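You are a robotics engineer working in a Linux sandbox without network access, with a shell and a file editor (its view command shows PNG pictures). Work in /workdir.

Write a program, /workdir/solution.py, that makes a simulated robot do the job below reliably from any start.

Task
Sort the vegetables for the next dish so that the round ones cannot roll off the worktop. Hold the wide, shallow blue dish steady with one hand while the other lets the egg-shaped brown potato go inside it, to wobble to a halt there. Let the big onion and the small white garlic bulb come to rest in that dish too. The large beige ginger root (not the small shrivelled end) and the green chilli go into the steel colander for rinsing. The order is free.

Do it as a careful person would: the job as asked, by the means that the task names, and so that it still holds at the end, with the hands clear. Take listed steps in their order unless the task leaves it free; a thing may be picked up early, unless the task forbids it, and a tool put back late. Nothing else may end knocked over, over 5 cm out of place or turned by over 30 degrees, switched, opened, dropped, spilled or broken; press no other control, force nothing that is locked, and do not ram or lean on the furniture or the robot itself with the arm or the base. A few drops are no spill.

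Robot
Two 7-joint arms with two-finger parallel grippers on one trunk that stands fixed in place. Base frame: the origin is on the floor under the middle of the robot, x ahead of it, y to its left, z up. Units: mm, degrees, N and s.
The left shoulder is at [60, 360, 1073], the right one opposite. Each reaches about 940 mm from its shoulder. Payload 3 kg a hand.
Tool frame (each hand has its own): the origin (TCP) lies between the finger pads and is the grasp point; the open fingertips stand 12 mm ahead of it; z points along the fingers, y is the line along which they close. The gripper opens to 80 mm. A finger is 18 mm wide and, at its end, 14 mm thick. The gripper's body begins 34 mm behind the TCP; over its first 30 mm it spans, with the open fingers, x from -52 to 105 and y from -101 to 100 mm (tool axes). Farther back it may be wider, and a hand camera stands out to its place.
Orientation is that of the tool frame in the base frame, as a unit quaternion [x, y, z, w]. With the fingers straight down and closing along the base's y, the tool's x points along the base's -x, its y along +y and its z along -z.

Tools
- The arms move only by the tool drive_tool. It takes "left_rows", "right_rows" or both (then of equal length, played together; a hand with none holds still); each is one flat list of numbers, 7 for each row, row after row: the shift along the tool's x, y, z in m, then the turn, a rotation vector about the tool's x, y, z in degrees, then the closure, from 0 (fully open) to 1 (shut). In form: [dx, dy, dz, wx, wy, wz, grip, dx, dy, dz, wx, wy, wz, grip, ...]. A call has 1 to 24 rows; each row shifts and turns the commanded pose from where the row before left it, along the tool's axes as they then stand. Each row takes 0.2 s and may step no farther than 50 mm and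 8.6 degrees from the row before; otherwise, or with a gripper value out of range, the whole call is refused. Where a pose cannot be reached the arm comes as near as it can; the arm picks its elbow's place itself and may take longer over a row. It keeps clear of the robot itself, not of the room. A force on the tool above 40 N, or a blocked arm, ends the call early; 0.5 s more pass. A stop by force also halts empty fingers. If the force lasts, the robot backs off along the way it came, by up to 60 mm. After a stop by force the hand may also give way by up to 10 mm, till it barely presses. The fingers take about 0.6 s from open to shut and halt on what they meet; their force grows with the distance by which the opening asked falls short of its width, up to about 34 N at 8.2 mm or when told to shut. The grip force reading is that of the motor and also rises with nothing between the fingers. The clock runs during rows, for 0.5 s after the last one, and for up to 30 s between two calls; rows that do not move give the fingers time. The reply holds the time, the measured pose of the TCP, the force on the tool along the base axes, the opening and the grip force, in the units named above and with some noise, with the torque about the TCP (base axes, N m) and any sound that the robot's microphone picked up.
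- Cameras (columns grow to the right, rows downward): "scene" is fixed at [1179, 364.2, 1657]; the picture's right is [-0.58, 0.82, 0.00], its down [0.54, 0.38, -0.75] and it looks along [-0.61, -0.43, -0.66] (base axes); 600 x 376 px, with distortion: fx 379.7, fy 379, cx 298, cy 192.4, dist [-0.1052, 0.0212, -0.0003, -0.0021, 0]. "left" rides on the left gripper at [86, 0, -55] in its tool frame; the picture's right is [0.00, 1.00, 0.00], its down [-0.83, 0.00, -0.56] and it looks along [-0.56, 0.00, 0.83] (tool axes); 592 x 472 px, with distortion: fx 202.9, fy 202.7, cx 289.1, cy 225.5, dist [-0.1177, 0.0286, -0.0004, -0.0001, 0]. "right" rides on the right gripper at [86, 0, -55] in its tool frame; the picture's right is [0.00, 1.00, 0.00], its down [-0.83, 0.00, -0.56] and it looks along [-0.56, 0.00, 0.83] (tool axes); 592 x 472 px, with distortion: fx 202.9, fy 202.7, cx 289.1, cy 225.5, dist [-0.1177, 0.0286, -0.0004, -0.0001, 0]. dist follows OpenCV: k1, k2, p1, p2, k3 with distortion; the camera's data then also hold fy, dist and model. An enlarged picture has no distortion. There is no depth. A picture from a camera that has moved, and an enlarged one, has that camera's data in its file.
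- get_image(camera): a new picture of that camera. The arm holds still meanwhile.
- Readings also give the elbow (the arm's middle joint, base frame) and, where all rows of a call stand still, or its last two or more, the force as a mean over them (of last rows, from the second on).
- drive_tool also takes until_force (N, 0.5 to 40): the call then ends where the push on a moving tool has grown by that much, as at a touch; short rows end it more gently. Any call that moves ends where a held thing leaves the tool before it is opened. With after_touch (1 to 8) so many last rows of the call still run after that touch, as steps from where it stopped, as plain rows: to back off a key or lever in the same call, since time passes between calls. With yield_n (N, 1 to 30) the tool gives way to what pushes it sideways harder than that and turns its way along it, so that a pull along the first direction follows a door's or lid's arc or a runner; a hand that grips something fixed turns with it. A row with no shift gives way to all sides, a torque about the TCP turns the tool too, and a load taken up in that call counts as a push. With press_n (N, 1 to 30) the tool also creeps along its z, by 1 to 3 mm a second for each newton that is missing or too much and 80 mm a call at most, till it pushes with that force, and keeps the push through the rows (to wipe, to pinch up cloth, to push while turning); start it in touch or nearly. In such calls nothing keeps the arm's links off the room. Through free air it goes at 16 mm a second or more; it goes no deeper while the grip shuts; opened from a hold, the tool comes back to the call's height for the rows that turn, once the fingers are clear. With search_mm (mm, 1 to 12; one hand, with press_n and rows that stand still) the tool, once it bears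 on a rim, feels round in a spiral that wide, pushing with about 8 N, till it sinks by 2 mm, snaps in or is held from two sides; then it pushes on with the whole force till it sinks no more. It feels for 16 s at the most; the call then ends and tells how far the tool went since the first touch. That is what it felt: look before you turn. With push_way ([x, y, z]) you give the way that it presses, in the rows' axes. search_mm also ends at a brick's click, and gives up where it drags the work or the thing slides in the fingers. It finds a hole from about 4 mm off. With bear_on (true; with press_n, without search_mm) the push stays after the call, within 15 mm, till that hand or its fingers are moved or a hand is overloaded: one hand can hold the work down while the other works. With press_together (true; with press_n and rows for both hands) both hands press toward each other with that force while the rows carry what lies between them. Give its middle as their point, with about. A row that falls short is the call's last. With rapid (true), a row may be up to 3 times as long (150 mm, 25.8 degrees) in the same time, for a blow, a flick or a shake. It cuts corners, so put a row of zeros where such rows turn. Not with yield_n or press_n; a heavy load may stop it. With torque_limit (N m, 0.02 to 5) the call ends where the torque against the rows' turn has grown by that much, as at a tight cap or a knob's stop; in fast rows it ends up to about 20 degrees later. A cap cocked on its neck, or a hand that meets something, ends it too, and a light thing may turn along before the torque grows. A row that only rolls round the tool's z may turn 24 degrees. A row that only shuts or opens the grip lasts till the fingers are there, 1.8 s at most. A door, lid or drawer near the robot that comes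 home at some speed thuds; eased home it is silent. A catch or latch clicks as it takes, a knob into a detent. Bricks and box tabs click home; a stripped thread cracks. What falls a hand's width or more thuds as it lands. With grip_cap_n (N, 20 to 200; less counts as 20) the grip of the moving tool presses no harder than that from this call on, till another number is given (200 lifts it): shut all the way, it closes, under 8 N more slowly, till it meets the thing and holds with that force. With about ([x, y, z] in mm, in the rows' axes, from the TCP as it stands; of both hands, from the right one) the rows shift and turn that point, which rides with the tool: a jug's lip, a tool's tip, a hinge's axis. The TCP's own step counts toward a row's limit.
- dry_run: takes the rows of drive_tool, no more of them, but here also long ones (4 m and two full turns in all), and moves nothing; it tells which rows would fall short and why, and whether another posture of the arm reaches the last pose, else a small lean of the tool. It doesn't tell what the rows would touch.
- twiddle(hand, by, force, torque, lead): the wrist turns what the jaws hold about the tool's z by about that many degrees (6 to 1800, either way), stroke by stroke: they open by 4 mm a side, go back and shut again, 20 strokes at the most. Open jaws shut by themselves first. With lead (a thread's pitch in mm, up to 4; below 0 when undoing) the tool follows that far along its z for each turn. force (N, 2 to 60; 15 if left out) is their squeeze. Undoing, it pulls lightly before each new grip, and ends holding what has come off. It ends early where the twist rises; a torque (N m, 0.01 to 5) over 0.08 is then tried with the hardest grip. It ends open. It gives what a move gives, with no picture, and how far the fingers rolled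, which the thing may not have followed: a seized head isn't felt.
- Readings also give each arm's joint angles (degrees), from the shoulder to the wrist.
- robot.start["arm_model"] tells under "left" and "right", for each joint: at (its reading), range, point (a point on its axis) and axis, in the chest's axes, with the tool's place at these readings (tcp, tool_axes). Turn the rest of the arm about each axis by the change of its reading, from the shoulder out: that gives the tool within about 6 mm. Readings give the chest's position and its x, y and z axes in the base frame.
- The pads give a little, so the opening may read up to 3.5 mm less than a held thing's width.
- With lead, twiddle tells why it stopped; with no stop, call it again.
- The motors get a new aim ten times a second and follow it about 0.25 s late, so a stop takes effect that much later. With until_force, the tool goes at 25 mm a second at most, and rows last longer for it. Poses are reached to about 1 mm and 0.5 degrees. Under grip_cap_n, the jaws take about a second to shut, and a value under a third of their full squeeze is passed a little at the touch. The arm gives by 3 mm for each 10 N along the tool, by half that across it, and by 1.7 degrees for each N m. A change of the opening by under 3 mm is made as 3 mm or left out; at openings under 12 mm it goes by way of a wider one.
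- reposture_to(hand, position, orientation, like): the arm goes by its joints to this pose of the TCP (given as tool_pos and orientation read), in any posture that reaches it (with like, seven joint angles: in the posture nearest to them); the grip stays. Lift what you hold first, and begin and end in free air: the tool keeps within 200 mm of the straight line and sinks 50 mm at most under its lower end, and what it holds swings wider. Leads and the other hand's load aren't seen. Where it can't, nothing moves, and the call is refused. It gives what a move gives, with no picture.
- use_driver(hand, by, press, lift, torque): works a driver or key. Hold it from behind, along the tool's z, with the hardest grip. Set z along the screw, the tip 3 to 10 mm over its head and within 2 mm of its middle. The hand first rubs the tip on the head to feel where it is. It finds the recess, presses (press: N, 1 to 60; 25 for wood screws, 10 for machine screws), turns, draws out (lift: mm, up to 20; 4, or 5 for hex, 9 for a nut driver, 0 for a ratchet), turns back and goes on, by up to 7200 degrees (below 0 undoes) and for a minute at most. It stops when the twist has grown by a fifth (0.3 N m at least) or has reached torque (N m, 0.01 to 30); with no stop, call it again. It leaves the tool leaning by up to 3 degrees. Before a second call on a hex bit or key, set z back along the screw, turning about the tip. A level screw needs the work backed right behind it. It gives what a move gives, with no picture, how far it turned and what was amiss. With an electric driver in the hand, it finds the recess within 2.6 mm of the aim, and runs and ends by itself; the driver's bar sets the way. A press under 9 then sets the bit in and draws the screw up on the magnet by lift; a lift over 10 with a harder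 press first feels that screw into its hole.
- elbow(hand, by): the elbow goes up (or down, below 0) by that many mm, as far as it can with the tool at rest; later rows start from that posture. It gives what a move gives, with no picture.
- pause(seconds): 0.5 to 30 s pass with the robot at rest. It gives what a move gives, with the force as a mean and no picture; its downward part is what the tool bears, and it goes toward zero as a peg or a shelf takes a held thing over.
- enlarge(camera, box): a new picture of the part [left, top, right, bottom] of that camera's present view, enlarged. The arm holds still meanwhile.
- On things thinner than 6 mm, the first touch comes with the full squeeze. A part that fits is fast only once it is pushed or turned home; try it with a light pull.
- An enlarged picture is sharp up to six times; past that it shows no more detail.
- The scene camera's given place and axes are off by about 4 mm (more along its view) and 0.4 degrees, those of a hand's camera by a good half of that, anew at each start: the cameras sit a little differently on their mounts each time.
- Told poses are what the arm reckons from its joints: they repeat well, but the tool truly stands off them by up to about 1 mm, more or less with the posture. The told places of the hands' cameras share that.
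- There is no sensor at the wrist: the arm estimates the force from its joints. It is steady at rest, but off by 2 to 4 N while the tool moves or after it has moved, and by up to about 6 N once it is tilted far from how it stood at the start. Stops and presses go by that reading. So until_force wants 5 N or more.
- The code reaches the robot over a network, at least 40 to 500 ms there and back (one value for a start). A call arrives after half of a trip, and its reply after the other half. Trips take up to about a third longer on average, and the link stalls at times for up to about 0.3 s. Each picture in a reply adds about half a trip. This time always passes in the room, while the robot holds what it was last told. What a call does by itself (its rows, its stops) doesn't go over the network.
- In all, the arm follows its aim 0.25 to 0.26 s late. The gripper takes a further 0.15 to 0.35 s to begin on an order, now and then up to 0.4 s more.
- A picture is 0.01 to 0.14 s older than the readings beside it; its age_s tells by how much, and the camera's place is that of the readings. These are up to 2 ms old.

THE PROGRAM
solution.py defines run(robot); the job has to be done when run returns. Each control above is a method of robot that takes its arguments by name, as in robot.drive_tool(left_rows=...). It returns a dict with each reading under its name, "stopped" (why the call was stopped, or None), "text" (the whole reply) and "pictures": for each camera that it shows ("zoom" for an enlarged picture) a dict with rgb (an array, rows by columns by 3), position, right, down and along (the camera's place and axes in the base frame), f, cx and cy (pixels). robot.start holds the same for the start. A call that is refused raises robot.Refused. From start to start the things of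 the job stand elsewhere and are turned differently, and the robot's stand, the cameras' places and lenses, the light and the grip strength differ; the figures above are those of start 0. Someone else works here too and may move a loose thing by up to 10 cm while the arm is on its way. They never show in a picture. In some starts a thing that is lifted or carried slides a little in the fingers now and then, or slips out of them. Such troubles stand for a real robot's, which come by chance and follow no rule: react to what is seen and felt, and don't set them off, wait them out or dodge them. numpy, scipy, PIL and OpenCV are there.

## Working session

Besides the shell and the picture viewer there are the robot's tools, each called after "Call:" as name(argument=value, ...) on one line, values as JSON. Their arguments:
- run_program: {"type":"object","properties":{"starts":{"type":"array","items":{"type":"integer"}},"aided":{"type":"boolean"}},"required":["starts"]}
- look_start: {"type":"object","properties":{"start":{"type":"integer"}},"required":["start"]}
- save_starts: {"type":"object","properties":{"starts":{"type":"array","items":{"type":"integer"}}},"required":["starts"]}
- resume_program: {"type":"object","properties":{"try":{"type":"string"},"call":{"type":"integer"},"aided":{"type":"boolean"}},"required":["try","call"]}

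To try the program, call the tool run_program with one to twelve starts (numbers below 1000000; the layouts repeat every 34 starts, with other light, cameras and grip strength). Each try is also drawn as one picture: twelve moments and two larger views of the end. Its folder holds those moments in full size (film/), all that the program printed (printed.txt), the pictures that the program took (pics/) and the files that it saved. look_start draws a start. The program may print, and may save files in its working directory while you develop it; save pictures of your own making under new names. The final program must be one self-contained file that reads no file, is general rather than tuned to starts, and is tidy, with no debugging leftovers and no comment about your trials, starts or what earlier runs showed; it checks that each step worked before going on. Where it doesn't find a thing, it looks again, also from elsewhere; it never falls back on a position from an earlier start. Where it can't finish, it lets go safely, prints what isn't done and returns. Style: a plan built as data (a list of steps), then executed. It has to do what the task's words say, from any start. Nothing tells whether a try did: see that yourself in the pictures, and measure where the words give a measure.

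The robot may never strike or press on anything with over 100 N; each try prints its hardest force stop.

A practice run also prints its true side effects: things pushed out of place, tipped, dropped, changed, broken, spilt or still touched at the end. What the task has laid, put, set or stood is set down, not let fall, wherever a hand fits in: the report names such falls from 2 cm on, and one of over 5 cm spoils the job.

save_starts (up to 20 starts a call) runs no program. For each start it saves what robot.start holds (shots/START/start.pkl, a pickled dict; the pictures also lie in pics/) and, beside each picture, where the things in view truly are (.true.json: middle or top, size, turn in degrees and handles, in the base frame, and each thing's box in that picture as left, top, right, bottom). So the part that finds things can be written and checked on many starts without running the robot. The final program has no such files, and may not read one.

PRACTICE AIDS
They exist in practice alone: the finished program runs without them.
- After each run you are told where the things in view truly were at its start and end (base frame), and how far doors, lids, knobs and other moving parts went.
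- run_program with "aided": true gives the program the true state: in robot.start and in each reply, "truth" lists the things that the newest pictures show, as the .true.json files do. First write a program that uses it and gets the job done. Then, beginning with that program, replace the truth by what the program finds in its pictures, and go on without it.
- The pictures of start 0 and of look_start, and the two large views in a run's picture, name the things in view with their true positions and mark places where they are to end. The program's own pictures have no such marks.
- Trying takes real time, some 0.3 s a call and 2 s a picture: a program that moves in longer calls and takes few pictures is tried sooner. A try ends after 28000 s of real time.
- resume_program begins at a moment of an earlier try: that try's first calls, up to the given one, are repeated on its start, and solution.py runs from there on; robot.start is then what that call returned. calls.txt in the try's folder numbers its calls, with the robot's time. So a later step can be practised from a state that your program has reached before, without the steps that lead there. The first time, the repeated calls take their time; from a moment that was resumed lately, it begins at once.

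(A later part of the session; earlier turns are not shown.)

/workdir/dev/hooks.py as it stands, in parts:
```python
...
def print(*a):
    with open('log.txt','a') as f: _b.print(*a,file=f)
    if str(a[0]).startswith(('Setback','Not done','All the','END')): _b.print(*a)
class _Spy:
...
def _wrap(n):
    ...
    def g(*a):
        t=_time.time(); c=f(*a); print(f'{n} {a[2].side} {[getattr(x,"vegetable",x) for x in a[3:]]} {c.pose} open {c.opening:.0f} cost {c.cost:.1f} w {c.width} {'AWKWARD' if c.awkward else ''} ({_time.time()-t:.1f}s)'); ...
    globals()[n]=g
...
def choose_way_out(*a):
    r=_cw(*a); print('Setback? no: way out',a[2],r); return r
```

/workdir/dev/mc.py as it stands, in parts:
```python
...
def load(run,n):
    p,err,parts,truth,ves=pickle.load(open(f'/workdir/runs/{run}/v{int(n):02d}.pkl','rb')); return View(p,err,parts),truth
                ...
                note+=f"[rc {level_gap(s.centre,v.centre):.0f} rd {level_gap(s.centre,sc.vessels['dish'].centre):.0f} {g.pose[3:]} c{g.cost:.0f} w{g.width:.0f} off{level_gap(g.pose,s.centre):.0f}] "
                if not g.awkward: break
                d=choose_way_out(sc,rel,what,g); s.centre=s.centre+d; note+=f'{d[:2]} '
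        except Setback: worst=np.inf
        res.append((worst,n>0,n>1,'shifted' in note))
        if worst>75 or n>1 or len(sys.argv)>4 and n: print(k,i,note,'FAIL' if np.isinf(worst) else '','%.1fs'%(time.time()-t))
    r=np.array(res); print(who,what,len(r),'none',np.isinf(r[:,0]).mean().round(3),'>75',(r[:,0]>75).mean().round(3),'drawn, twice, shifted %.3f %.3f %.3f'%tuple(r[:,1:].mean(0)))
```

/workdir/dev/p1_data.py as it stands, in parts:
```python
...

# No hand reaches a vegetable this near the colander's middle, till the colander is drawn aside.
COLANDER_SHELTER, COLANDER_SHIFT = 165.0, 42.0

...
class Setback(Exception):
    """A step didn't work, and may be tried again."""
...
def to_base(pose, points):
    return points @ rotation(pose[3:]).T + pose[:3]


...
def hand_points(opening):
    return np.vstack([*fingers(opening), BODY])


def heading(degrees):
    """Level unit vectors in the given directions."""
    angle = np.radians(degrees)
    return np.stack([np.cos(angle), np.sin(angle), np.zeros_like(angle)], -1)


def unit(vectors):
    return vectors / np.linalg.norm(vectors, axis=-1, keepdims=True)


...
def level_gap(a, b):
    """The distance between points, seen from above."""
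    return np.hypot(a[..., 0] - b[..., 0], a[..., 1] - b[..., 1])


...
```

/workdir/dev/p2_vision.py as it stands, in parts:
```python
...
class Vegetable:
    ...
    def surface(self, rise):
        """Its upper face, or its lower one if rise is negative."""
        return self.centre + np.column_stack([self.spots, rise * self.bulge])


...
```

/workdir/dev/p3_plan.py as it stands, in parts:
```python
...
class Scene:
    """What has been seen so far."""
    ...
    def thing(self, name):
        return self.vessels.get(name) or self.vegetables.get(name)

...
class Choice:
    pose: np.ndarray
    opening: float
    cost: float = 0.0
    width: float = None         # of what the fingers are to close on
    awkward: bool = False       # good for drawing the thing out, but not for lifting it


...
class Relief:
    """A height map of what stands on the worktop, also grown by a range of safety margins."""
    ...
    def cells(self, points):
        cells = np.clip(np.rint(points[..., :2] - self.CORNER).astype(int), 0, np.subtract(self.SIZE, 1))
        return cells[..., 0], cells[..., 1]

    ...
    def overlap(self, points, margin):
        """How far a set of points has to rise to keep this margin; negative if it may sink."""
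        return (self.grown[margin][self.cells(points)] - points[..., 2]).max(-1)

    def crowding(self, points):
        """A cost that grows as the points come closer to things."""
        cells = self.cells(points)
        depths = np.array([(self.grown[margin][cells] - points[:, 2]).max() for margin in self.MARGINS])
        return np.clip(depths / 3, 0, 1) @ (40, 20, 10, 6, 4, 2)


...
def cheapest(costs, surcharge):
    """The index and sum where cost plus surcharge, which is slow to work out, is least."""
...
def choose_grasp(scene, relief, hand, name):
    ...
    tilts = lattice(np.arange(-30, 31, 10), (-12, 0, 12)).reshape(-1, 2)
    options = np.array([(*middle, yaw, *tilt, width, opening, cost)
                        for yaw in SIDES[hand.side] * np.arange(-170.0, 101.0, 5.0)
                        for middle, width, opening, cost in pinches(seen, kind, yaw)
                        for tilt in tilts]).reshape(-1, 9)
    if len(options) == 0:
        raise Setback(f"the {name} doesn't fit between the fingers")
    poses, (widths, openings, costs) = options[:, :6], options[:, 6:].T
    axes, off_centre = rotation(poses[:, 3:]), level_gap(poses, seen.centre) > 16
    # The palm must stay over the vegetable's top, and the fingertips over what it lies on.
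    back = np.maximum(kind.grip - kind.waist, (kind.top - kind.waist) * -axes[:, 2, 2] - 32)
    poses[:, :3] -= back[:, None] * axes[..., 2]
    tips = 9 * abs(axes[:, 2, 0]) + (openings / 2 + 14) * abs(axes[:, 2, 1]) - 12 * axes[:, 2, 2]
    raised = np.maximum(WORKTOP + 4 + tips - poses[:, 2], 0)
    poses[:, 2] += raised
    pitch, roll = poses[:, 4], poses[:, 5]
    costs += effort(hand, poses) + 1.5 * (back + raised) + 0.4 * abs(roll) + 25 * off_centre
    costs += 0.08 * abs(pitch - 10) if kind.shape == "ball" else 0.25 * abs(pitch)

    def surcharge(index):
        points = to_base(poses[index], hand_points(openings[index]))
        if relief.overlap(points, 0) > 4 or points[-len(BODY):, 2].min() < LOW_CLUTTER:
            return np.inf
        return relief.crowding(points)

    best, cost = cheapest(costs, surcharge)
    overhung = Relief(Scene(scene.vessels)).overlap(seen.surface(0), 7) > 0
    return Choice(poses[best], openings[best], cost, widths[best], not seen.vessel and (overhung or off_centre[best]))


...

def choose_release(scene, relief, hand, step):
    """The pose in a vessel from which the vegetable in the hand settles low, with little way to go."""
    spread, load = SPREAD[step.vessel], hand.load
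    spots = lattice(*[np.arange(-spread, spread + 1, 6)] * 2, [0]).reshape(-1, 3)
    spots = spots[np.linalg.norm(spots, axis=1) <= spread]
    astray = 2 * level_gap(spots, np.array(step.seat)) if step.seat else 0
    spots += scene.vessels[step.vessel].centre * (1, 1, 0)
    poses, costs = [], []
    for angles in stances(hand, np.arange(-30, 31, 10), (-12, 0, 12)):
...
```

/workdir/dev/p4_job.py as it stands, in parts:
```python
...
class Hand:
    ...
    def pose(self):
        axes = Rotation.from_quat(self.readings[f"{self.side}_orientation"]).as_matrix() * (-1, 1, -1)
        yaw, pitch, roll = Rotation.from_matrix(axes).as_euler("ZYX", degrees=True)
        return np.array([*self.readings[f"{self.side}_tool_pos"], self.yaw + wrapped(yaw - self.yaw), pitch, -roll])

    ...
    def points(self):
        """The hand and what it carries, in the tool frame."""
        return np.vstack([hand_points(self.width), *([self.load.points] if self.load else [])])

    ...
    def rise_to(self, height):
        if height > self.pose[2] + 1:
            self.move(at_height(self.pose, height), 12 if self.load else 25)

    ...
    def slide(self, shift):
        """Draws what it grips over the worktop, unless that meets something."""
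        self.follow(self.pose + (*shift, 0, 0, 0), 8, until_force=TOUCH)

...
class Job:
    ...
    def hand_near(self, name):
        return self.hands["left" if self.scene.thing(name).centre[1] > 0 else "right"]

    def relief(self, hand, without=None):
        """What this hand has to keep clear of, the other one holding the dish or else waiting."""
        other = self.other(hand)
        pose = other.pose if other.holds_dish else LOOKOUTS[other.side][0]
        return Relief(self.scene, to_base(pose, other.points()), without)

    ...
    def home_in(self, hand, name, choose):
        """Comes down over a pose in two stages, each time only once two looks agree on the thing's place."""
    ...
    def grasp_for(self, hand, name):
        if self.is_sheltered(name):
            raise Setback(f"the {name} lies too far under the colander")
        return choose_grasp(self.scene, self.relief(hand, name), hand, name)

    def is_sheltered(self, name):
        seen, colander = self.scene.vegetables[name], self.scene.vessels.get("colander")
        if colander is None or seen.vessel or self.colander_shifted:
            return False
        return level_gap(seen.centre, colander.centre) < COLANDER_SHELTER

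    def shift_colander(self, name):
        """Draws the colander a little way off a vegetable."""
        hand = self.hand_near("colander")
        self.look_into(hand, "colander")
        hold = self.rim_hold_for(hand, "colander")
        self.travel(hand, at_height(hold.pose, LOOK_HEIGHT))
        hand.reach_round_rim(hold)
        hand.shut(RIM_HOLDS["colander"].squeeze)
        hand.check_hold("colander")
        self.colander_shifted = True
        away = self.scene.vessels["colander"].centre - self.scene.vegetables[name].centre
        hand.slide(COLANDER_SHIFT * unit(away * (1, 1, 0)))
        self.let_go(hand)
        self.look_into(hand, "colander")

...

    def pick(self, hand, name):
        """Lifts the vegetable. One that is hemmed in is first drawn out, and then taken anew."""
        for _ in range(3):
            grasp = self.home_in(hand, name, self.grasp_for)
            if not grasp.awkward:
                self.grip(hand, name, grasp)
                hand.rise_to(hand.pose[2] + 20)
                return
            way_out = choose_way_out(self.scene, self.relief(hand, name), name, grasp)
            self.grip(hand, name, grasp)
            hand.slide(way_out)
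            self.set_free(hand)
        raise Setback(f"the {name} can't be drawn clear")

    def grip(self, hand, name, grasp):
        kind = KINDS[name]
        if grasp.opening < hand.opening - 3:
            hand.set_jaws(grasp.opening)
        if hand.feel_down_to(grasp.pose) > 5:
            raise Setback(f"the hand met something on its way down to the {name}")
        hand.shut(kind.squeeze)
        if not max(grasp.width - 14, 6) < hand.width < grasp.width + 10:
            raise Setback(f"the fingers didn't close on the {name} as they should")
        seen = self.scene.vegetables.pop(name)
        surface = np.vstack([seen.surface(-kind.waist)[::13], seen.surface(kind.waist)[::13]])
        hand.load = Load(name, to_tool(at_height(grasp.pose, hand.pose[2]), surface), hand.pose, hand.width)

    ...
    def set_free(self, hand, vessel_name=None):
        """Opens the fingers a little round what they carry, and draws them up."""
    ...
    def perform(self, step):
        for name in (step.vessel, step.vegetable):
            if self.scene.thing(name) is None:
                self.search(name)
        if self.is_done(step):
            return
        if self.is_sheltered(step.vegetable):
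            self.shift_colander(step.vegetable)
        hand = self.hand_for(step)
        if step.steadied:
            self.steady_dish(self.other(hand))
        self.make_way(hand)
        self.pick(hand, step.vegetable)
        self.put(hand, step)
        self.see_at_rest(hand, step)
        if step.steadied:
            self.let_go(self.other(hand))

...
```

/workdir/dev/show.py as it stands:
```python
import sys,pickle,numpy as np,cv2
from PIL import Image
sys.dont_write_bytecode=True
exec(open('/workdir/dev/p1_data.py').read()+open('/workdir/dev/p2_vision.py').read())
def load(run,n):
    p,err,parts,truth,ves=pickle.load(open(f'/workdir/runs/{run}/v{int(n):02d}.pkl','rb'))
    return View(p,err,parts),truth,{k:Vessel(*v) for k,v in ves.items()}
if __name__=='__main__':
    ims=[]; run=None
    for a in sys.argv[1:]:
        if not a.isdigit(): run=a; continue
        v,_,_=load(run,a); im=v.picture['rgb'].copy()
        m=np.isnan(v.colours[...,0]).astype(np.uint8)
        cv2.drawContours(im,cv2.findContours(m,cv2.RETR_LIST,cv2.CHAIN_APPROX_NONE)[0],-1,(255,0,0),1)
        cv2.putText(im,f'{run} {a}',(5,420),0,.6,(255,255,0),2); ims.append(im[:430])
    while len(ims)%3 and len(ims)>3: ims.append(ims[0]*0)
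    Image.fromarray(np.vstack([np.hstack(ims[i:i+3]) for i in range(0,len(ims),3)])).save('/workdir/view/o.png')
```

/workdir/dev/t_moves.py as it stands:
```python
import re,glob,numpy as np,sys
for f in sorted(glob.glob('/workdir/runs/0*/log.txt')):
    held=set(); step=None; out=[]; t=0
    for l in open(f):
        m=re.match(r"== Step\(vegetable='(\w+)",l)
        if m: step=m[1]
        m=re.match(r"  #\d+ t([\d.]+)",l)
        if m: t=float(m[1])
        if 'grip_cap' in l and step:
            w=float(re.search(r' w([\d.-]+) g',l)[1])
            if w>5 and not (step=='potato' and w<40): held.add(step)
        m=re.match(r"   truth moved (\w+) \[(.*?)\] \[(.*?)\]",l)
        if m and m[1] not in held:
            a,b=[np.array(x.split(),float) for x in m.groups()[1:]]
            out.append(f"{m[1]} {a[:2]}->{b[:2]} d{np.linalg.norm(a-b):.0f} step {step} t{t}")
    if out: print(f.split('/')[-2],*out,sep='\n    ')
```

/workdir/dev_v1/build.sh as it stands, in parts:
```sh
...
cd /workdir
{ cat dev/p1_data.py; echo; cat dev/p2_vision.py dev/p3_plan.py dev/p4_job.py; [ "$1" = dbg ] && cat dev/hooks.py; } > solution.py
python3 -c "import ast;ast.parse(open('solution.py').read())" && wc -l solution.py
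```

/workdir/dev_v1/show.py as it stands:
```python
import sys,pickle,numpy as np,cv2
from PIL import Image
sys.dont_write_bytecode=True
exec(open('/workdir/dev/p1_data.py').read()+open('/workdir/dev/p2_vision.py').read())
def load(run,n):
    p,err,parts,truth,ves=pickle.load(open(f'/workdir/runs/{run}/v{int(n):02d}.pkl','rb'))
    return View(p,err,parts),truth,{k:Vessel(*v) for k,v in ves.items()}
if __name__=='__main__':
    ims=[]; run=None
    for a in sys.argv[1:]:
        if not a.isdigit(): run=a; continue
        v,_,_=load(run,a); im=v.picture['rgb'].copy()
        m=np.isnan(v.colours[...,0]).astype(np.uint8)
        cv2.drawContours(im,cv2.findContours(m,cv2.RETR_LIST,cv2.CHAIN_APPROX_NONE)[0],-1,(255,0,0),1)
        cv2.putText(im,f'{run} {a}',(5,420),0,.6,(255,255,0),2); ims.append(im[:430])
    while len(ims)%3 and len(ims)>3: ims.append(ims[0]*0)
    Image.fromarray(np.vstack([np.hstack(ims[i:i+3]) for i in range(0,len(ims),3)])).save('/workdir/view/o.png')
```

```bash
cd /workdir; python3 - <<'EOF'
def sub(path, old, new):
    s=open(path).read(); assert s.count(old)==1,(path,old,s.count(old)); open(path,'w').write(s.replace(old,new))
P1,P2,P3,P4='dev/p1_data.py','dev/p2_vision.py','dev/p3_plan.py','dev/p4_job.py'
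sub(P1,'''# No hand reaches a vegetable this near the colander's middle, till the colander is drawn aside.
COLANDER_SHELTER, COLANDER_SHIFT = 165.0, 42.0''','''# A hand has no room at a vegetable this near the colander's middle, till that is drawn so far aside.
COLANDER_SHELTER, COLANDER_SHIFT = 188.0, 42.0''')
sub(P3,'''    awkward: bool = False       # good for drawing the thing out, but not for lifting it
''','''    by_end: bool = False        # good for drawing the thing out, but not for carrying it
''')
sub(P3,'axes, off_centre = rotation','axes, by_end = rotation')
sub(P3,'25 * off_centre','25 * by_end')
s=open(P3).read(); a=s.index('    overhung = Relief(Scene'); b=s.index('def choose_release')
s=s[:a]+'''    return Choice(poses[best], openings[best], cost, widths[best], by_end[best] and not seen.vessel)


def choose_way_out(scene, relief, name, grasp):
    """The level shift, if one is needed, that draws a vegetable from under a rim and gives a hand room."""
    seen = scene.vegetables[name]
    if seen.vessel:
        return np.zeros(3)
    shifts = (np.arange(0, 121, 8)[:, None, None] * heading(np.arange(0, 360, 15))).reshape(-1, 3)
    foremost = min(thing.centre[0] for thing in (seen, *scene.vessels.values()))
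    shifts = shifts[seen.centre[0] + shifts[:, 0] > foremost - 1]
    body, around = seen.surface(0)[::7], heading(np.arange(0, 360, 10))
    covered = Relief(Scene(scene.vessels)).share_covered(body + shifts[:, None], 7)
    room = seen.centre + np.vstack([65 * around, 110 * around + (0, 0, 45)])
    cramped = relief.share_covered(room + shifts[:, None], 0) if grasp.by_end else 0
    moving = np.vstack([to_base(grasp.pose, hand_points(grasp.opening)), body[relief.overlap(body[:, None], 2) < 0]])

    def surcharge(index):
        return np.inf if relief.overlap(moving + np.linspace(0, shifts[index], 13)[:, None], 0).max() > 4 else 0

    best, _ = cheapest(200 * covered + 20 * (covered > 0) + 70 * cramped + 0.08 * level_gap(shifts, 0 * shifts), surcharge)
    return shifts[best]


'''+s[b:]
s=s.replace('''    best, _ = cheapest(200 * covered + 20 * (covered > 0) + 70 * cramped + 0.08 * level_gap(shifts, 0 * shifts), surcharge)
''','''    costs = 200 * covered + 20 * (covered > 0) + 70 * cramped + 0.08 * np.linalg.norm(shifts, axis=1)
    best, _ = cheapest(costs, surcharge)
''')
open(P3,'w').write(s)
sub(P3,'''    def crowding(self, points):''','''    def share_covered(self, points, margin):
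        return (self.grown[margin][self.cells(points)] > points[..., 2]).mean(-1)

    def crowding(self, points):''')
sub(P4,'''        if self.is_sheltered(name):
            raise Setback(f"the {name} lies too far under the colander")
''','')
s=open(P4).read(); a=s.index('    def is_sheltered'); b=s.index('    def shift_colander')
s=s[:a]+s[b:]
a=s.index('    def pick('); b=s.index('    def grip(')
s=s[:a]+'''    def pick(self, hand, name):
        """Draws the vegetable clear and lifts it; one that had to be taken by its end is taken anew."""
        for tries_left in (2, 1, 0):
            grasp = self.home_in(hand, name, self.grasp_for)
            way_out = choose_way_out(self.scene, self.relief(hand, name), name, grasp)
            self.grip(hand, name, grasp)
            if way_out.any():
                hand.slide(way_out)
                hand.load.taken_at = hand.pose
            if not (grasp.by_end and tries_left):
                break
            self.set_free(hand)
        hand.rise_to(hand.pose[2] + 20)

'''+s[b:]
open(P4,'w').write(s)
sub(P4,'''        """Draws the colander a little way off a vegetable."""
        hand = self.hand_near("colander")
''','''        """Draws the colander a little way off a vegetable, if that lies in its shelter."""
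        seen = self.scene.vegetables[name]
        away = (self.scene.vessels["colander"].centre - seen.centre) * (1, 1, 0)
        if seen.vessel or self.colander_shifted or np.linalg.norm(away) > COLANDER_SHELTER:
            return
        hand = self.hand_near("colander")
''')
sub(P4,'''        away = self.scene.vessels["colander"].centre - self.scene.vegetables[name].centre
        hand.slide(COLANDER_SHIFT * unit(away * (1, 1, 0)))
''','''        hand.slide(COLANDER_SHIFT * unit(away))
''')
sub(P4,'''        if self.is_sheltered(step.vegetable):
            self.shift_colander(step.vegetable)
''','''        if step.vessel == "colander":
            self.shift_colander(step.vegetable)
''')
sub('dev/hooks.py',"{'AWKWARD' if c.awkward else ''}","{'BY_END' if c.by_end else ''}")
sub('dev/hooks.py',"print('Setback? no: way out',a[2],r)","r.any() and print('END? no: way out',a[2],r)")
sub('dev/mc.py',"""                if not g.awkward: break
                d=choose_way_out(sc,rel,what,g); s.centre=s.centre+d; note+=f'{d[:2]} '
""","""                d=choose_way_out(sc,rel,what,g); s.centre=s.centre+d; note+=f'{d[:2]} '
                if not g.by_end or n==2: break
            cov=Relief(Scene(sc.vessels)).share_covered(s.surface(0),0)
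            if cov>0: note+='COVERED %.2f'%cov
""")
sub('dev/mc.py',"if worst>75 or n>1 or","if worst>85 or n>1 or 'COV' in note or")
EOF
dev/build.sh dbg; (for a in "ginger ginger" "colander ginger" "dish ginger"; do python3 dev/mc.py $a 100; done > /tmp/a.txt &  for a in "chilli chilli" "colander chilli"; do python3 dev/mc.py $a 100; done > /tmp/b.txt; wait); cut -c1-230 /tmp/a.txt /tmp/b.txt
```

```text
1423 solution.py
ginger ginger 100 none 0.0 >75 0.01 drawn, twice, shifted 0.030 0.000 0.260
colander ginger 100 none 0.0 >75 0.0 drawn, twice, shifted 0.050 0.000 0.220
dish ginger 100 none 0.0 >75 0.01 drawn, twice, shifted 0.020 0.000 0.000
5 5 [rc 296 rd 143 [100.   0.   0.] c18 w18 off0] [ -0. -32.] COVERED 0.00  0.3s
16 16 [rc 288 rd 145 [80.  0.  0.] c17 w18 off1] [ -0. -32.] COVERED 0.00  0.3s
20 0 [rc 299 rd 136 [90.  0.  0.] c21 w19 off8] [ -0. -32.] COVERED 0.02  0.3s
28 8 [rc 338 rd 94 [40.  0.  0.] c135 w24 off50] [ -0. -96.] [rc 244 rd 185 [-15.   0.   0.] c21 w18 off4] [0. 0.]   2.4s
29 9 [rc 289 rd 142 [90.  0.  0.] c18 w18 off0] [-0. -8.] COVERED 0.13  0.4s
32 12 [rc 226 rd 209 [85.  0.  0.] c81 w14 off52] [0. 0.] [rc 226 rd 209 [85.  0.  0.] c81 w14 off52] [0. 0.] [rc 226 rd 209 [85.  0.  0.] c81 w14 off52] [0. 0.]   3.2s
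44 4 [rc 426 rd 84 [-50. -10. -12.] c164 w35 off38] [ 0. -0.] [rc 426 rd 84 [-50. -10. -12.] c164 w35 off38] [ 0. -0.] [rc 426 rd 84 [-50. -10. -12.] c164 w35 off38] [ 0. -0.] COVERED 1.00  5.9s
56 16 [rc 302 rd 132 [90.  0.  0.] c32 w21 off1] [-28. -16.] COVERED 0.16  0.5s
60 0 [rc 285 rd 149 [90.  0.  0.] c17 w18 off0] [ -0. -24.] COVERED 0.01  0.3s
63 3 [rc 288 rd 146 [95.  0.  0.] c18 w18 off1] [ -0. -24.] COVERED 0.01  0.3s
68 8 [rc 334 rd 89 [120.  20.  12.] c139 w45 off13] [-0.  0.] COVERED 1.00  2.2s
76 16 [rc 277 rd 156 [110.   0.   0.] c45 w28 off14] [-0. -8.] COVERED 0.02  0.6s
94 14 [rc 307 rd 124 [85.  0.  0.] c40 w28 off14] [ -0. -24.] COVERED 0.03  0.5s
chilli chilli 100 none 0.0 >75 0.05 drawn, twice, shifted 0.050 0.020 0.260
colander chilli 100 none 0.0 >75 0.0 drawn, twice, shifted 0.000 0.000 0.220
```

Call:
run_program(starts=[16,9], aided=true)

```text
start 16: the program ran to its end; ended at 342 s after 204 calls; force stops 0; side effects: none; picture: runs/015_start16/film.png
truly, at the start (base frame, mm): potato middle [558.0, 331.0, 926.0], turned -89.0 degrees; serving dish middle [640.0, -50.0, 922.0], turned -90.0 degrees; onion middle [664.0, 385.0, 939.0], turned -145.0 degrees; garlic bulb middle [661.0, 239.0, 926.0], turned 93.0 degrees; ginger root middle [701.0, -242.0, 914.0], turned 103.0 degrees; colander middle [630.0, -480.0, 962.0], turned -90.0 degrees; chilli middle [618.0, -240.0, 911.0], turned -103.0 degrees; left burner knob middle [827.0, -230.0, 917.0], turned to 0.0 degrees (shut 0.0, open 170.0); middle burner knob middle [827.0, -350.0, 917.0], turned to 0.0 degrees (shut 0.0, open 170.0)
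truly, at the end (base frame, mm): potato middle [664.0, -41.0, 936.0], turned -70.0 degrees; serving dish middle [640.0, -52.0, 922.0], turned -90.0 degrees; onion middle [604.0, -10.0, 974.0], turned -115.0 degrees; garlic bulb middle [614.0, -62.0, 932.0], turned 105.0 degrees; ginger root middle [636.0, -478.0, 943.0], turned 140.0 degrees; colander middle [629.0, -480.0, 962.0], turned -90.0 degrees; chilli middle [630.0, -491.0, 933.0], turned 162.0 degrees; middle burner knob middle [827.0, -350.0, 917.0], turned to 0.0 degrees (shut 0.0, open 170.0); whole chayote middle [890.0, 170.0, 952.0], turned -150.0 degrees; left burner knob middle [827.0, -230.0, 917.0], turned to 0.0 degrees (shut 0.0, open 170.0); whole chayote middle [950.0, 290.0, 955.0], turned -65.0 degrees; kitchen scale tare button middle [845.0, 443.0, 919.0], slid to -0.0 (shut 0.0, open 2.0); wooden board middle [930.0, 215.0, 911.0], turned -88.0 degrees; red silicone spatula middle [943.0, -449.0, 912.0], turned -82.0 degrees; kitchen scale middle [930.0, 500.0, 909.0], turned -89.0 degrees; turner middle [940.0, -15.0, 910.0], turned 0.0 degrees
truly, parts that move: left burner knob turns from 0 (shut) to 170 (open) degrees: 0 at the start, 0 to 0 on the way, 0 at the end; middle burner knob turns from 0 (shut) to 170 (open) degrees: 0 at the start, 0 to 0 on the way, 0 at the end; kitchen scale tare button slides from 0 (shut) to 2 (open) mm: -0 at the start, -0 to -0 on the way, -0 at the end; right burner knob turns from 0 (shut) to 170 (open) degrees: 0 at the start, 0 to 0 on the way, 0 at the end; store cupboard door turns from 0 (shut) to 108 (open) degrees: 0 at the start, 0 to 0 on the way, 0 at the end
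Setback: the fingers didn't close on the ginger as they should
Setback: the way into the dish is blocked
All the vegetables are sorted.
END potato r26 z936 garlic r28 z932 onion r55 z974

start 9: the program ran to its end; ended at 305 s after 155 calls; force stops 0; side effects: none; picture: runs/015_start9/film.png
truly, at the start (base frame, mm): potato middle [663.0, 297.0, 926.0], turned 52.0 degrees; serving dish middle [740.0, -50.0, 922.0], turned -90.0 degrees; onion middle [816.0, 377.0, 939.0], turned -136.0 degrees; garlic bulb middle [723.0, 164.0, 926.0], turned 117.0 degrees; ginger root middle [764.0, -260.0, 914.0], turned 77.0 degrees; colander middle [730.0, -480.0, 962.0], turned -90.0 degrees; chilli middle [660.0, -240.0, 911.0], turned -90.0 degrees
truly, at the end (base frame, mm): potato middle [756.0, -29.0, 936.0], turned -49.0 degrees; serving dish middle [739.0, -52.0, 922.0], turned -90.0 degrees; onion middle [750.0, -95.0, 958.0], turned -121.0 degrees; garlic bulb middle [712.0, -62.0, 932.0], turned 127.0 degrees; ginger root middle [726.0, -490.0, 945.0], turned 125.0 degrees; colander middle [730.0, -480.0, 962.0], turned -90.0 degrees; chilli middle [740.0, -474.0, 933.0], turned -75.0 degrees; middle burner knob middle [927.0, -350.0, 917.0], turned to 0.0 degrees (shut 0.0, open 170.0); left burner knob middle [927.0, -230.0, 917.0], turned to 0.0 degrees (shut 0.0, open 170.0); whole chayote middle [990.0, 170.0, 952.0], turned -150.0 degrees; kitchen scale tare button middle [945.0, 443.0, 919.0], slid to -0.0 (shut 0.0, open 2.0); whole chayote middle [1050.0, 290.0, 955.0], turned -65.0 degrees; wooden board middle [1030.0, 215.0, 911.0], turned -88.0 degrees
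truly, parts that move: kitchen scale tare button slides from 0 (shut) to 2 (open) mm: -0 at the start, -0 to -0 on the way, -0 at the end; middle burner knob turns from 0 (shut) to 170 (open) degrees: 0 at the start, 0 to 0 on the way, 0 at the end; left burner knob turns from 0 (shut) to 170 (open) degrees: 0 at the start, 0 to 0 on the way, 0 at the end; store cupboard door turns from 0 (shut) to 108 (open) degrees: 0 at the start, 0 to 0 on the way, 0 at the end; right burner knob turns from 0 (shut) to 170 (open) degrees: 0 at the start, 0 to 0 on the way, 0 at the end
All the vegetables are sorted.
END potato r29 z936 garlic r29 z932 onion r44 z958
```

```bash
cd /workdir; python3 dev/t_moves.py | tail -9; n=$(grep -n "way into the dish" runs/015_start16/log.txt | cut -d: -f1); sed -n "$((n-36)),$((n+22))p" runs/015_start16/log.txt | cut -c1-175
```

```text
013_start9
    ginger [ 764. -260.]->[ 744. -191.] d72 step ginger t81.7
014_start16
    ginger [ 701. -242.]->[ 700. -249.] d7 step ginger t55.0
    ginger [ 700. -249.]->[ 689. -312.] d64 step ginger t55.0
    ginger [ 689. -312.]->[ 685. -339.] d27 step ginger t72.0
015_start16
    ginger [ 701. -242.]->[ 648. -262.] d57 step ginger t56.6
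    ginger [ 648. -262.]->[ 606. -281.] d46 step ginger t74.1
LOOK v46 left onion~[-1.6  0.8]
choose_grasp left ['onion'] [666.3 385.8 938.8   0.   30.    0. ] open 80 cost 13.5 w 72.87263226366167  (0.0s)
  #141 t231.7 l n8 {'until_force': 7.0} -> [667.2 385.7 938.9  -0.   30.1   0.1] w80.0 g0.1 F[2.0, -0.6, 1.5] j[3, 38, -7, 81, 3, 92, -4] el356 
  #142 t233.1 l n1 {'grip_cap_n': 30} -> [667.2 385.6 939.   -0.   30.1   0.1] w72.1 g33.0 F[2.0, -0.6, 1.4] j[3, 38, -7, 81, 3, 92, -4] el356 
  #143 t234.2 l n3  -> [667.2 385.6 939.   -0.   30.1   0.1] w72.1 g33.1 F[2.1, -0.6, 1.4] j[3, 38, -7, 81, 3, 92, -4] el356 
  #144 t235.6 l n4  -> [667.4 386.1 958.5  -0.   30.1   0.1] w72.1 g32.9 F[0.1, 0.3, -1.5] j[3, 37, -7, 80, 2, 94, -4] el356 
  #145 t237.4 l n6  -> [ 666.9  386.2 1000.5   -0.    30.1    0.1] w72.1 g33.1 F[1.0, 0.5, -1.3] j[3, 35, -7, 77, 2, 99, -4] el357 
choose_release left ['onion'] [ 604.1  -77.2  959.4 -105.    10.     0. ] open 80 cost 0.0 w None  (1.5s)
  #146 t244.4 l n24  -> [ 613.5   -1.1 1028.   -87.7    8.5    2.1] w72.1 g32.8 F[0.0, 0.3, -2.9] j[24, 27, 13, 87, -11, 74, -48] el256 
  #147 t245.9 l n5  -> [ 602.7  -77.6 1023.3 -105.    10.2   -0.1] w72.1 g33.1 F[1.3, 0.1, -1.2] j[30, 33, 15, 79, -18, 74, -56] el223 
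  #148 t247.5 l n4 {'until_force': 7.0} -> [ 604.2  -77.  1000.5 -104.9   10.2   -0.1] w72.1 g32.4 F[1.2, 0.2, -1.8] j[30, 34, 15, 81, -18, 72, -56] el221 
   truth moved onion [664. 385. 939.] [604. -74. 999.] tilt 20
has_moved dish {'if_unseen': True} False views 47 47
  #150 t248.8 l n6 {'until_force': 7.0} -> [ 604.4  -77.4  999.7 -104.9   10.2   -0.1] w72.1 g32.7 F[1.2, -0.2, -1.1] j[30, 34, 15, 81, -18, 72, -56] el221 STOP stopped in row
  #151 t251.0 l n8  -> [ 603.9  -77.1 1064.2 -104.9   10.2   -0.1] w72.1 g33.3 F[1.0, 1.6, -3.4] j[30, 32, 16, 75, -18, 80, -57] el224 
  #152 t253.7 l n10  -> [ 603.6  -87.9 1084.7 -135.3   19.8    0.1] w72.1 g33.2 F[0.7, 0.9, -2.2] j[32, 29, 18, 78, -29, 77, -81] el222 
   truth moved onion [604. -74. 999.] [ 605.  -86. 1085.] tilt 9
LOOK v48 left dish~[0.  0.5] potato@dis~[-1.7 -3. ]
choose_release left ['onion'] [ 603.5  -70.9  957.9 -135.    10.     0. ] open 80 cost 0.0 w None  (1.6s)
  #154 t257.9 l n6  -> [ 603.8  -70.7 1000.2 -135.1    9.9   -0.1] w72.1 g32.9 F[0.5, -0.7, -0.8] j[25, 30, 20, 89, -22, 64, -83] el240 
   truth moved onion [ 605.  -86. 1085.] [605. -68. 999.] tilt 19
has_moved dish {'if_unseen': False} False views 49 49
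  #156 t259.1 l n6 {'until_force': 7.0} -> [ 603.9  -70.9  999.5 -135.2   10.    -0. ] w72.1 g32.9 F[1.3, -1.5, 0.5] j[25, 30, 20, 88, -22, 64, -83] el239 STOP stopped in row 
  #157 t261.3 l n8  -> [ 603.3  -71.6 1064.9 -135.1    9.9   -0.1] w72.1 g33.1 F[1.1, 0.6, -1.4] j[25, 28, 20, 83, -20, 72, -85] el243 
  #158 t262.7 l n4  -> [ 603.9  -87.3 1085.1 -134.6   19.8   -0.1] w72.1 g33.0 F[0.9, 2.4, -2.8] j[31, 29, 18, 78, -29, 77, -80] el223 
   truth moved onion [605. -68. 999.] [ 605.  -85. 1085.] tilt 7
LOOK v50 left dish~[0.  0.5] potato@dis~[-2.6 -2.9]
choose_release left ['onion'] [ 603.2  -70.7  957.5 -150.    10.     0. ] open 80 cost 0.0 w None  (1.5s)
  #160 t266.9 l n7  -> [ 603.7  -70.2 1000.1 -150.2   10.1    0.2] w72.1 g33.0 F[-0.3, 1.6, -1.1] j[22, 29, 22, 91, -23, 60, -97] el248 
   truth moved onion [ 605.  -85. 1085.] [605. -69. 999.] tilt 17
has_moved dish {'if_unseen': False} False views 51 51
  #162 t268.1 l n6 {'until_force': 7.0} -> [ 604.1  -70.1  998.6 -150.2   10.1    0.2] w72.1 g32.9 F[-0.2, 1.5, -1.2] j[22, 29, 22, 91, -24, 60, -97] el248 STOP stopped in row
  #163 t270.3 l n8  -> [ 603.6  -70.7 1065.3 -150.2   10.1    0.2] w72.1 g33.2 F[0.4, 0.9, -2.2] j[22, 26, 23, 86, -21, 68, -100] el252 
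  #164 t271.7 l n4  -> [ 595.6  -76.7 1085.6 -150.    20.3    0. ] w72.1 g32.5 F[1.1, 1.2, -3.6] j[26, 23, 21, 88, -30, 68, -93] el247 
   truth moved onion [605. -69. 999.] [ 597.  -75. 1086.] tilt 4
LOOK v52 left dish~[0.  0.5] potato@dis~[-2.6 -3.2]
Setback: the way into the dish is blocked
  #166 t277.7 l n24  -> [ 639.7  210.8 1011.   -57.1    9.6    8.4] w72.1 g32.7 F[0.5, 1.1, -0.6] j[9, 19, 6, 99, -2, 74, -40] el323 
  #167 t281.6 l n17  -> [666.  384.6 966.8  -0.4  30.4   0.5] w72.1 g33.1 F[-0.1, 0.3, 0.2] j[2, 36, -6, 79, 2, 95, -4] el358 
  #168 t283.5 l n5 {'until_force': 7.0} -> [667.4 385.9 938.8   0.2  30.    0.3] w72.1 g32.1 F[0.2, 0.1, 0.8] j[2, 38, -6, 81, 2, 92, -4] el358 
  #169 t284.4 l n1  -> [667.5 385.8 938.7   0.4  30.2  -0.2] w80.0 g0.0 F[0.0, 0.0, 2.2] j[2, 38, -6, 81, 2, 92, -3] el358 
  #170 t285.8 l n4  -> [667.5 385.8 938.8   0.4  30.2  -0.2] w80.0 g0.1 F[0.0, 0.0, 2.2] j[2, 38, -6, 81, 2, 92, -3] el358 
  #171 t287.9 l n8  -> [667.3 385.9 968.6   0.4  30.2  -0.2] w80.0 g0.0 F[0.5, 0.0, 1.4] j[2, 36, -6, 79, 2, 95, -3] el358 
  #172 t289.7 l n6  -> [ 667.   386.2 1064.9    0.4   30.1   -0.2] w80.0 g0.1 F[1.4, -0.7, -0.6] j[2, 33, -6, 69, 1, 108, -3] el360 
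  #173 t291.7 l n7  -> [ 689.2  249.7 1170.4   -0.     7.7    0.1] w80.0 g0.0 F[1.0, 1.7, -1.6] j[11, 21, -2, 74, 2, 92, 9] el327 
   truth moved onion [ 597.  -75. 1086.] [659. 383. 939.] tilt 5
LOOK v53 left dish~[-1.2  2.8] garlic@dis~[-3.7 -0.5] onion~[ 0.9 -0.2] potato@dis~[-3.9 -1. ]
LOOK v54 right chilli@col~[4.3 9.5] colander~[-0.5  0.2] dish~[-0.2  1.2] garlic@dis~[-2.7 -2. ] ginger@col~[-0.4 -4.4] potato@dis~[-2.9 -2.5]
  SCENE v55 (array([0.5, 0.5]), '')
== Step(vegetable='onion', vessel='dish', seat=None, steadied=False)
choose_grasp left ['onion'] [663.8 382.8 938.8   0.   30.    0. ] open 80 cost 13.6 w 74.2162666941128  (0.0s)
choose_grasp left ['onion'] [663.8 382.8 938.8   0.   30.    0. ] open 80 cost 13.6 w 74.2162666941128  (0.0s)
  #177 t295.9 l n7  -> [ 664.4  383.9 1064.8   -0.1   30.1    0. ] w80.0 g0.0 F[1.3, -1.1, 1.1] j[2, 33, -6, 70, 1, 107, -4] el360 
LOOK v56 left onion~[-0.4  1.7]
choose_grasp left ['onion'] [662.6 384.7 938.8   0.   30.    0. ] open 80 cost 13.4 w 73.82733905183234  (0.0s)
  #179 t297.9 l n4  -> [ 662.5  384.  1004.9   -0.3   30.1    0.1] w80.0 g0.0 F[1.1, -0.3, -0.1] j[2, 34, -5, 78, 1, 99, -4] el359 
LOOK v57 left onion~[-0.4  1.4]
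choose_grasp left ['onion'] [662.5 384.4 938.8   0.   30.    0. ] open 80 cost 13.4 w 73.40955381924975  (0.0s)
  #181 t301.9 l n8 {'until_force': 7.0} -> [661.9 385.  938.6   0.2  30.2   0.1] w80.0 g0.0 F[1.5, 1.1, 0.7] j[2, 37, -5, 82, 2, 91, -3] el359 
```

```bash
cd /workdir; grep -E "^  #(150|156|162) " runs/015_start16/log.txt | cut -c150-400; grep -h "STOP" runs/01[0-5]*/log.txt | sed 's/.*t\([0-9.]*\) \([lr]\) \(n[0-9]*\).*->\(.*\) w.*STOP/\1 \2 \3 \4/' | cut -c1-220; sed -n '/^  #181 /,$p' runs/015_start16/log.txt | cut -c1-175 | head -24; python3 dev/show.py 015_start16 47 48 49
```

```text
 el221 STOP stopped in row 3 (left hand): the force on the tool changed by as much as was asked; the commanded pose now lies on the row's line, as far along as th
el239 STOP stopped in row 3 (left hand): the force on the tool changed by as much as was asked; the commanded pose now lies on the row's line, as far along as th
 el248 STOP stopped in row 2 (left hand): the force on the tool changed by as much as was asked; the commanded pose now lies on the row's line, as far along as th
238.6 l n5  [769.5  20.7 970.9 -14.8 -10.2   0.1] stopped in row 5 (left hand): the force on the tool changed by as much as was asked; the commanded pose now lies on the row's line, as far along as th
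273.3 l n6  [668.7  60.8 959.9   0.   -0.7   0.3] stopped in row 6 (left hand): the force on the tool changed by as much as was asked; the commanded pose now lies on the row's line, as far along as th
219.8 l n5  [609.2   3.8 976.1  44.8  19.8   0. ] stopped in row 5 (left hand): the force on the tool changed by as much as was asked; the commanded pose now lies on the row's line, as far along as th
239.3 l n5  [ 633.4  -91.4  973.6 -150.1   19.9   -0.2] stopped in row 5 (left hand): the force on the tool changed by as much as was asked; the commanded pose now lies on the row's line, as far along as th
155.7 r n7  [ 719.8 -151.8 1026.   -10.6    1.2  -28.3] stopped in row 7 (right hand): the force on the tool passed its limit at 42 N (the readings are from after the stop) (hand on the other arm); the comm
74.0 r n16  [ 655.4 -343.2  998.6  150.     9.7   -0.1] stopped in row 1 (right hand): the held thing left the tool; the commanded pose is now the measured one
113.0 r n13  [ 658.4 -604.   961.8  -30.3    0.2    0.1] stopped in row 13 (right hand): the force on the tool changed by as much as was asked; the commanded pose now lies on the row's line, as far along as 
229.6 l n5  [613.   -2.3 976.8  15.   19.5  -0. ] stopped in row 5 (left hand): the force on the tool changed by as much as was asked; the commanded pose now lies on the row's line, as far along as th
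78.3 r n10  [ 748.9 -177.2 1025.3  120.3   -0.3   -0. ] stopped in row 10 (right hand): the held thing left the tool; the commanded pose is now the measured one
248.1 l n5  [638.5  36.  975.8  30.1  29.9   0. ] stopped in row 5 (left hand): the force on the tool changed by as much as was asked; the commanded pose now lies on the row's line, as far along as th
73.5 r n1  [ 763.5 -252.9  919.8  -75.2    0.3    0.1] stopped in row 1 (right hand): the held thing left the tool; the commanded pose is now the measured one
249.2 r n7  [ 721.2 -152.6 1045.4  -10.6    1.2  -28.9] stopped in row 7 (right hand): the force on the tool passed its limit at 40 N (the readings are from after the stop) (hand on the other arm); the comm
248.8 l n6  [ 604.4  -77.4  999.7 -104.9   10.2   -0.1] stopped in row 3 (left hand): the force on the tool changed by as much as was asked; the commanded pose now lies on the row's line, as far along as th
259.1 l n6  [ 603.9  -70.9  999.5 -135.2   10.    -0. ] stopped in row 3 (left hand): the force on the tool changed by as much as was asked; the commanded pose now lies on the row's line, as far along as th
268.1 l n6  [ 604.1  -70.1  998.6 -150.2   10.1    0.2] stopped in row 2 (left hand): the force on the tool changed by as much as was asked; the commanded pose now lies on the row's line, as far along as th
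  #181 t301.9 l n8 {'until_force': 7.0} -> [661.9 385.  938.6   0.2  30.2   0.1] w80.0 g0.0 F[1.5, 1.1, 0.7] j[2, 37, -5, 82, 2, 91, -3] el359 
  #182 t303.6 l n1 {'grip_cap_n': 30} -> [662.  385.  938.8   0.2  30.2   0.1] w72.3 g32.8 F[1.7, 1.1, 0.8] j[2, 37, -5, 82, 2, 91, -3] el359 
  #183 t304.7 l n3  -> [662.  385.  938.8   0.2  30.2   0.1] w72.3 g32.7 F[1.6, 1.2, 0.6] j[2, 37, -5, 82, 2, 91, -3] el359 
  #184 t306.1 l n4  -> [662.  384.6 959.2   0.2  30.1   0.1] w72.3 g33.5 F[1.2, 0.7, -1.5] j[2, 36, -5, 82, 2, 93, -3] el359 
  #185 t307.8 l n6  -> [662.7 385.2 999.4   0.2  30.2   0.1] w72.3 g33.1 F[2.8, -0.1, -1.1] j[2, 34, -5, 78, 1, 98, -3] el360 
choose_release left ['onion'] [606.9  -6.3 973.4  30.   30.    0. ] open 80 cost 0.0 w None  (1.6s)
  #186 t314.1 l n20  -> [ 606.8   -7.  1000.6   29.7   29.7    0. ] w72.3 g32.8 F[-0.4, 0.7, 0.0] j[24, 33, 3, 81, 23, 83, 51] el256 
  #187 t315.2 l n3 {'until_force': 7.0} -> [ 606.4   -6.6 1000.1   30.2   29.8    0.1] w72.3 g33.2 F[0.2, 0.6, 0.3] j[24, 33, 3, 82, 23, 83, 51] el256 
   truth moved onion [659. 383. 939.] [ 605.   -9. 1000.] tilt 5
has_moved dish {'if_unseen': True} False views 58 58
  #189 t317.1 l n5 {'until_force': 7.0} -> [606.8  -6.2 974.3  30.2  30.2   0.1] w72.3 g32.9 F[0.8, 0.3, 1.2] j[24, 35, 3, 83, 24, 81, 50] el254 
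   truth moved onion [ 605.   -9. 1000.] [605.  -9. 974.] tilt 5
has_moved dish {} False views 59 59
  #191 t318.2 l n1  -> [606.6  -6.1 973.2  30.2  30.3   0.1] w80.0 g0.0 F[0.0, 1.8, 1.0] j[24, 35, 3, 83, 24, 80, 50] el254 
  #192 t319.6 l n4  -> [606.7  -6.1 973.3  30.2  30.2   0.1] w80.0 g0.1 F[0.0, 1.9, 1.0] j[24, 35, 3, 83, 24, 80, 50] el254 
  #193 t321.7 l n8  -> [ 607.2   -5.9 1003.1   30.2   30.2    0.1] w80.0 g0.0 F[1.5, 1.6, 2.4] j[24, 33, 3, 81, 24, 84, 51] el257 
  #194 t323.3 l n5  -> [ 606.9   -5.9 1065.2   30.2   30.2    0.1] w80.0 g0.0 F[0.6, 1.0, 0.1] j[24, 31, 4, 75, 23, 91, 54] el262 
  #195 t325.0 l n5  -> [ 668.2    1.5 1081.7   30.    20.1   11.6] w80.0 g0.1 F[-1.1, 1.5, 0.9] j[23, 30, 2, 76, 23, 77, 51] el267 
LOOK v60 left dish~[-1.  1.] garlic@dis~[-3.5 -2.2] onion@dis~[1.3 1. ] potato@dis~[-0.2 -5.6]
LOOK v61 left dish~[-1.2  1. ] garlic@dis~[-3.7 -2.2] onion@dis~[1.2 1. ] potato@dis~[-0.3 -5.5]
  #199 t330.6 l n9  -> [ 690.   249.8 1169.2    0.1    8.1    0.1] w80.0 g0.1 F[0.4, 0.8, 2.0] j[12, 21, -3, 74, 2, 93, 9] el325 
  #200 t333.3 r n10  -> [ 674.6  -87.6 1085.5  -45.    20.     0.1] w80.0 g0.1 F[0.7, -3.0, 1.0] j[15, 28, 4, 76, 16, 84, 62] el-295 
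LOOK v62 right dish~[0.  0.8] garlic@dis~[-2.5 -2.5] onion@dis~[2.4 0.4] potato@dis~[-0.5 -4.8]
  #202 t337.6 r n14  -> [ 654.  -524.1 1162.7  -59.8   20.1   -0.3] w80.0 g0.0 F[-0.6, -1.3, -0.4] j[-12, 22, -11, 74, 17, 100, 38] el-414 
```

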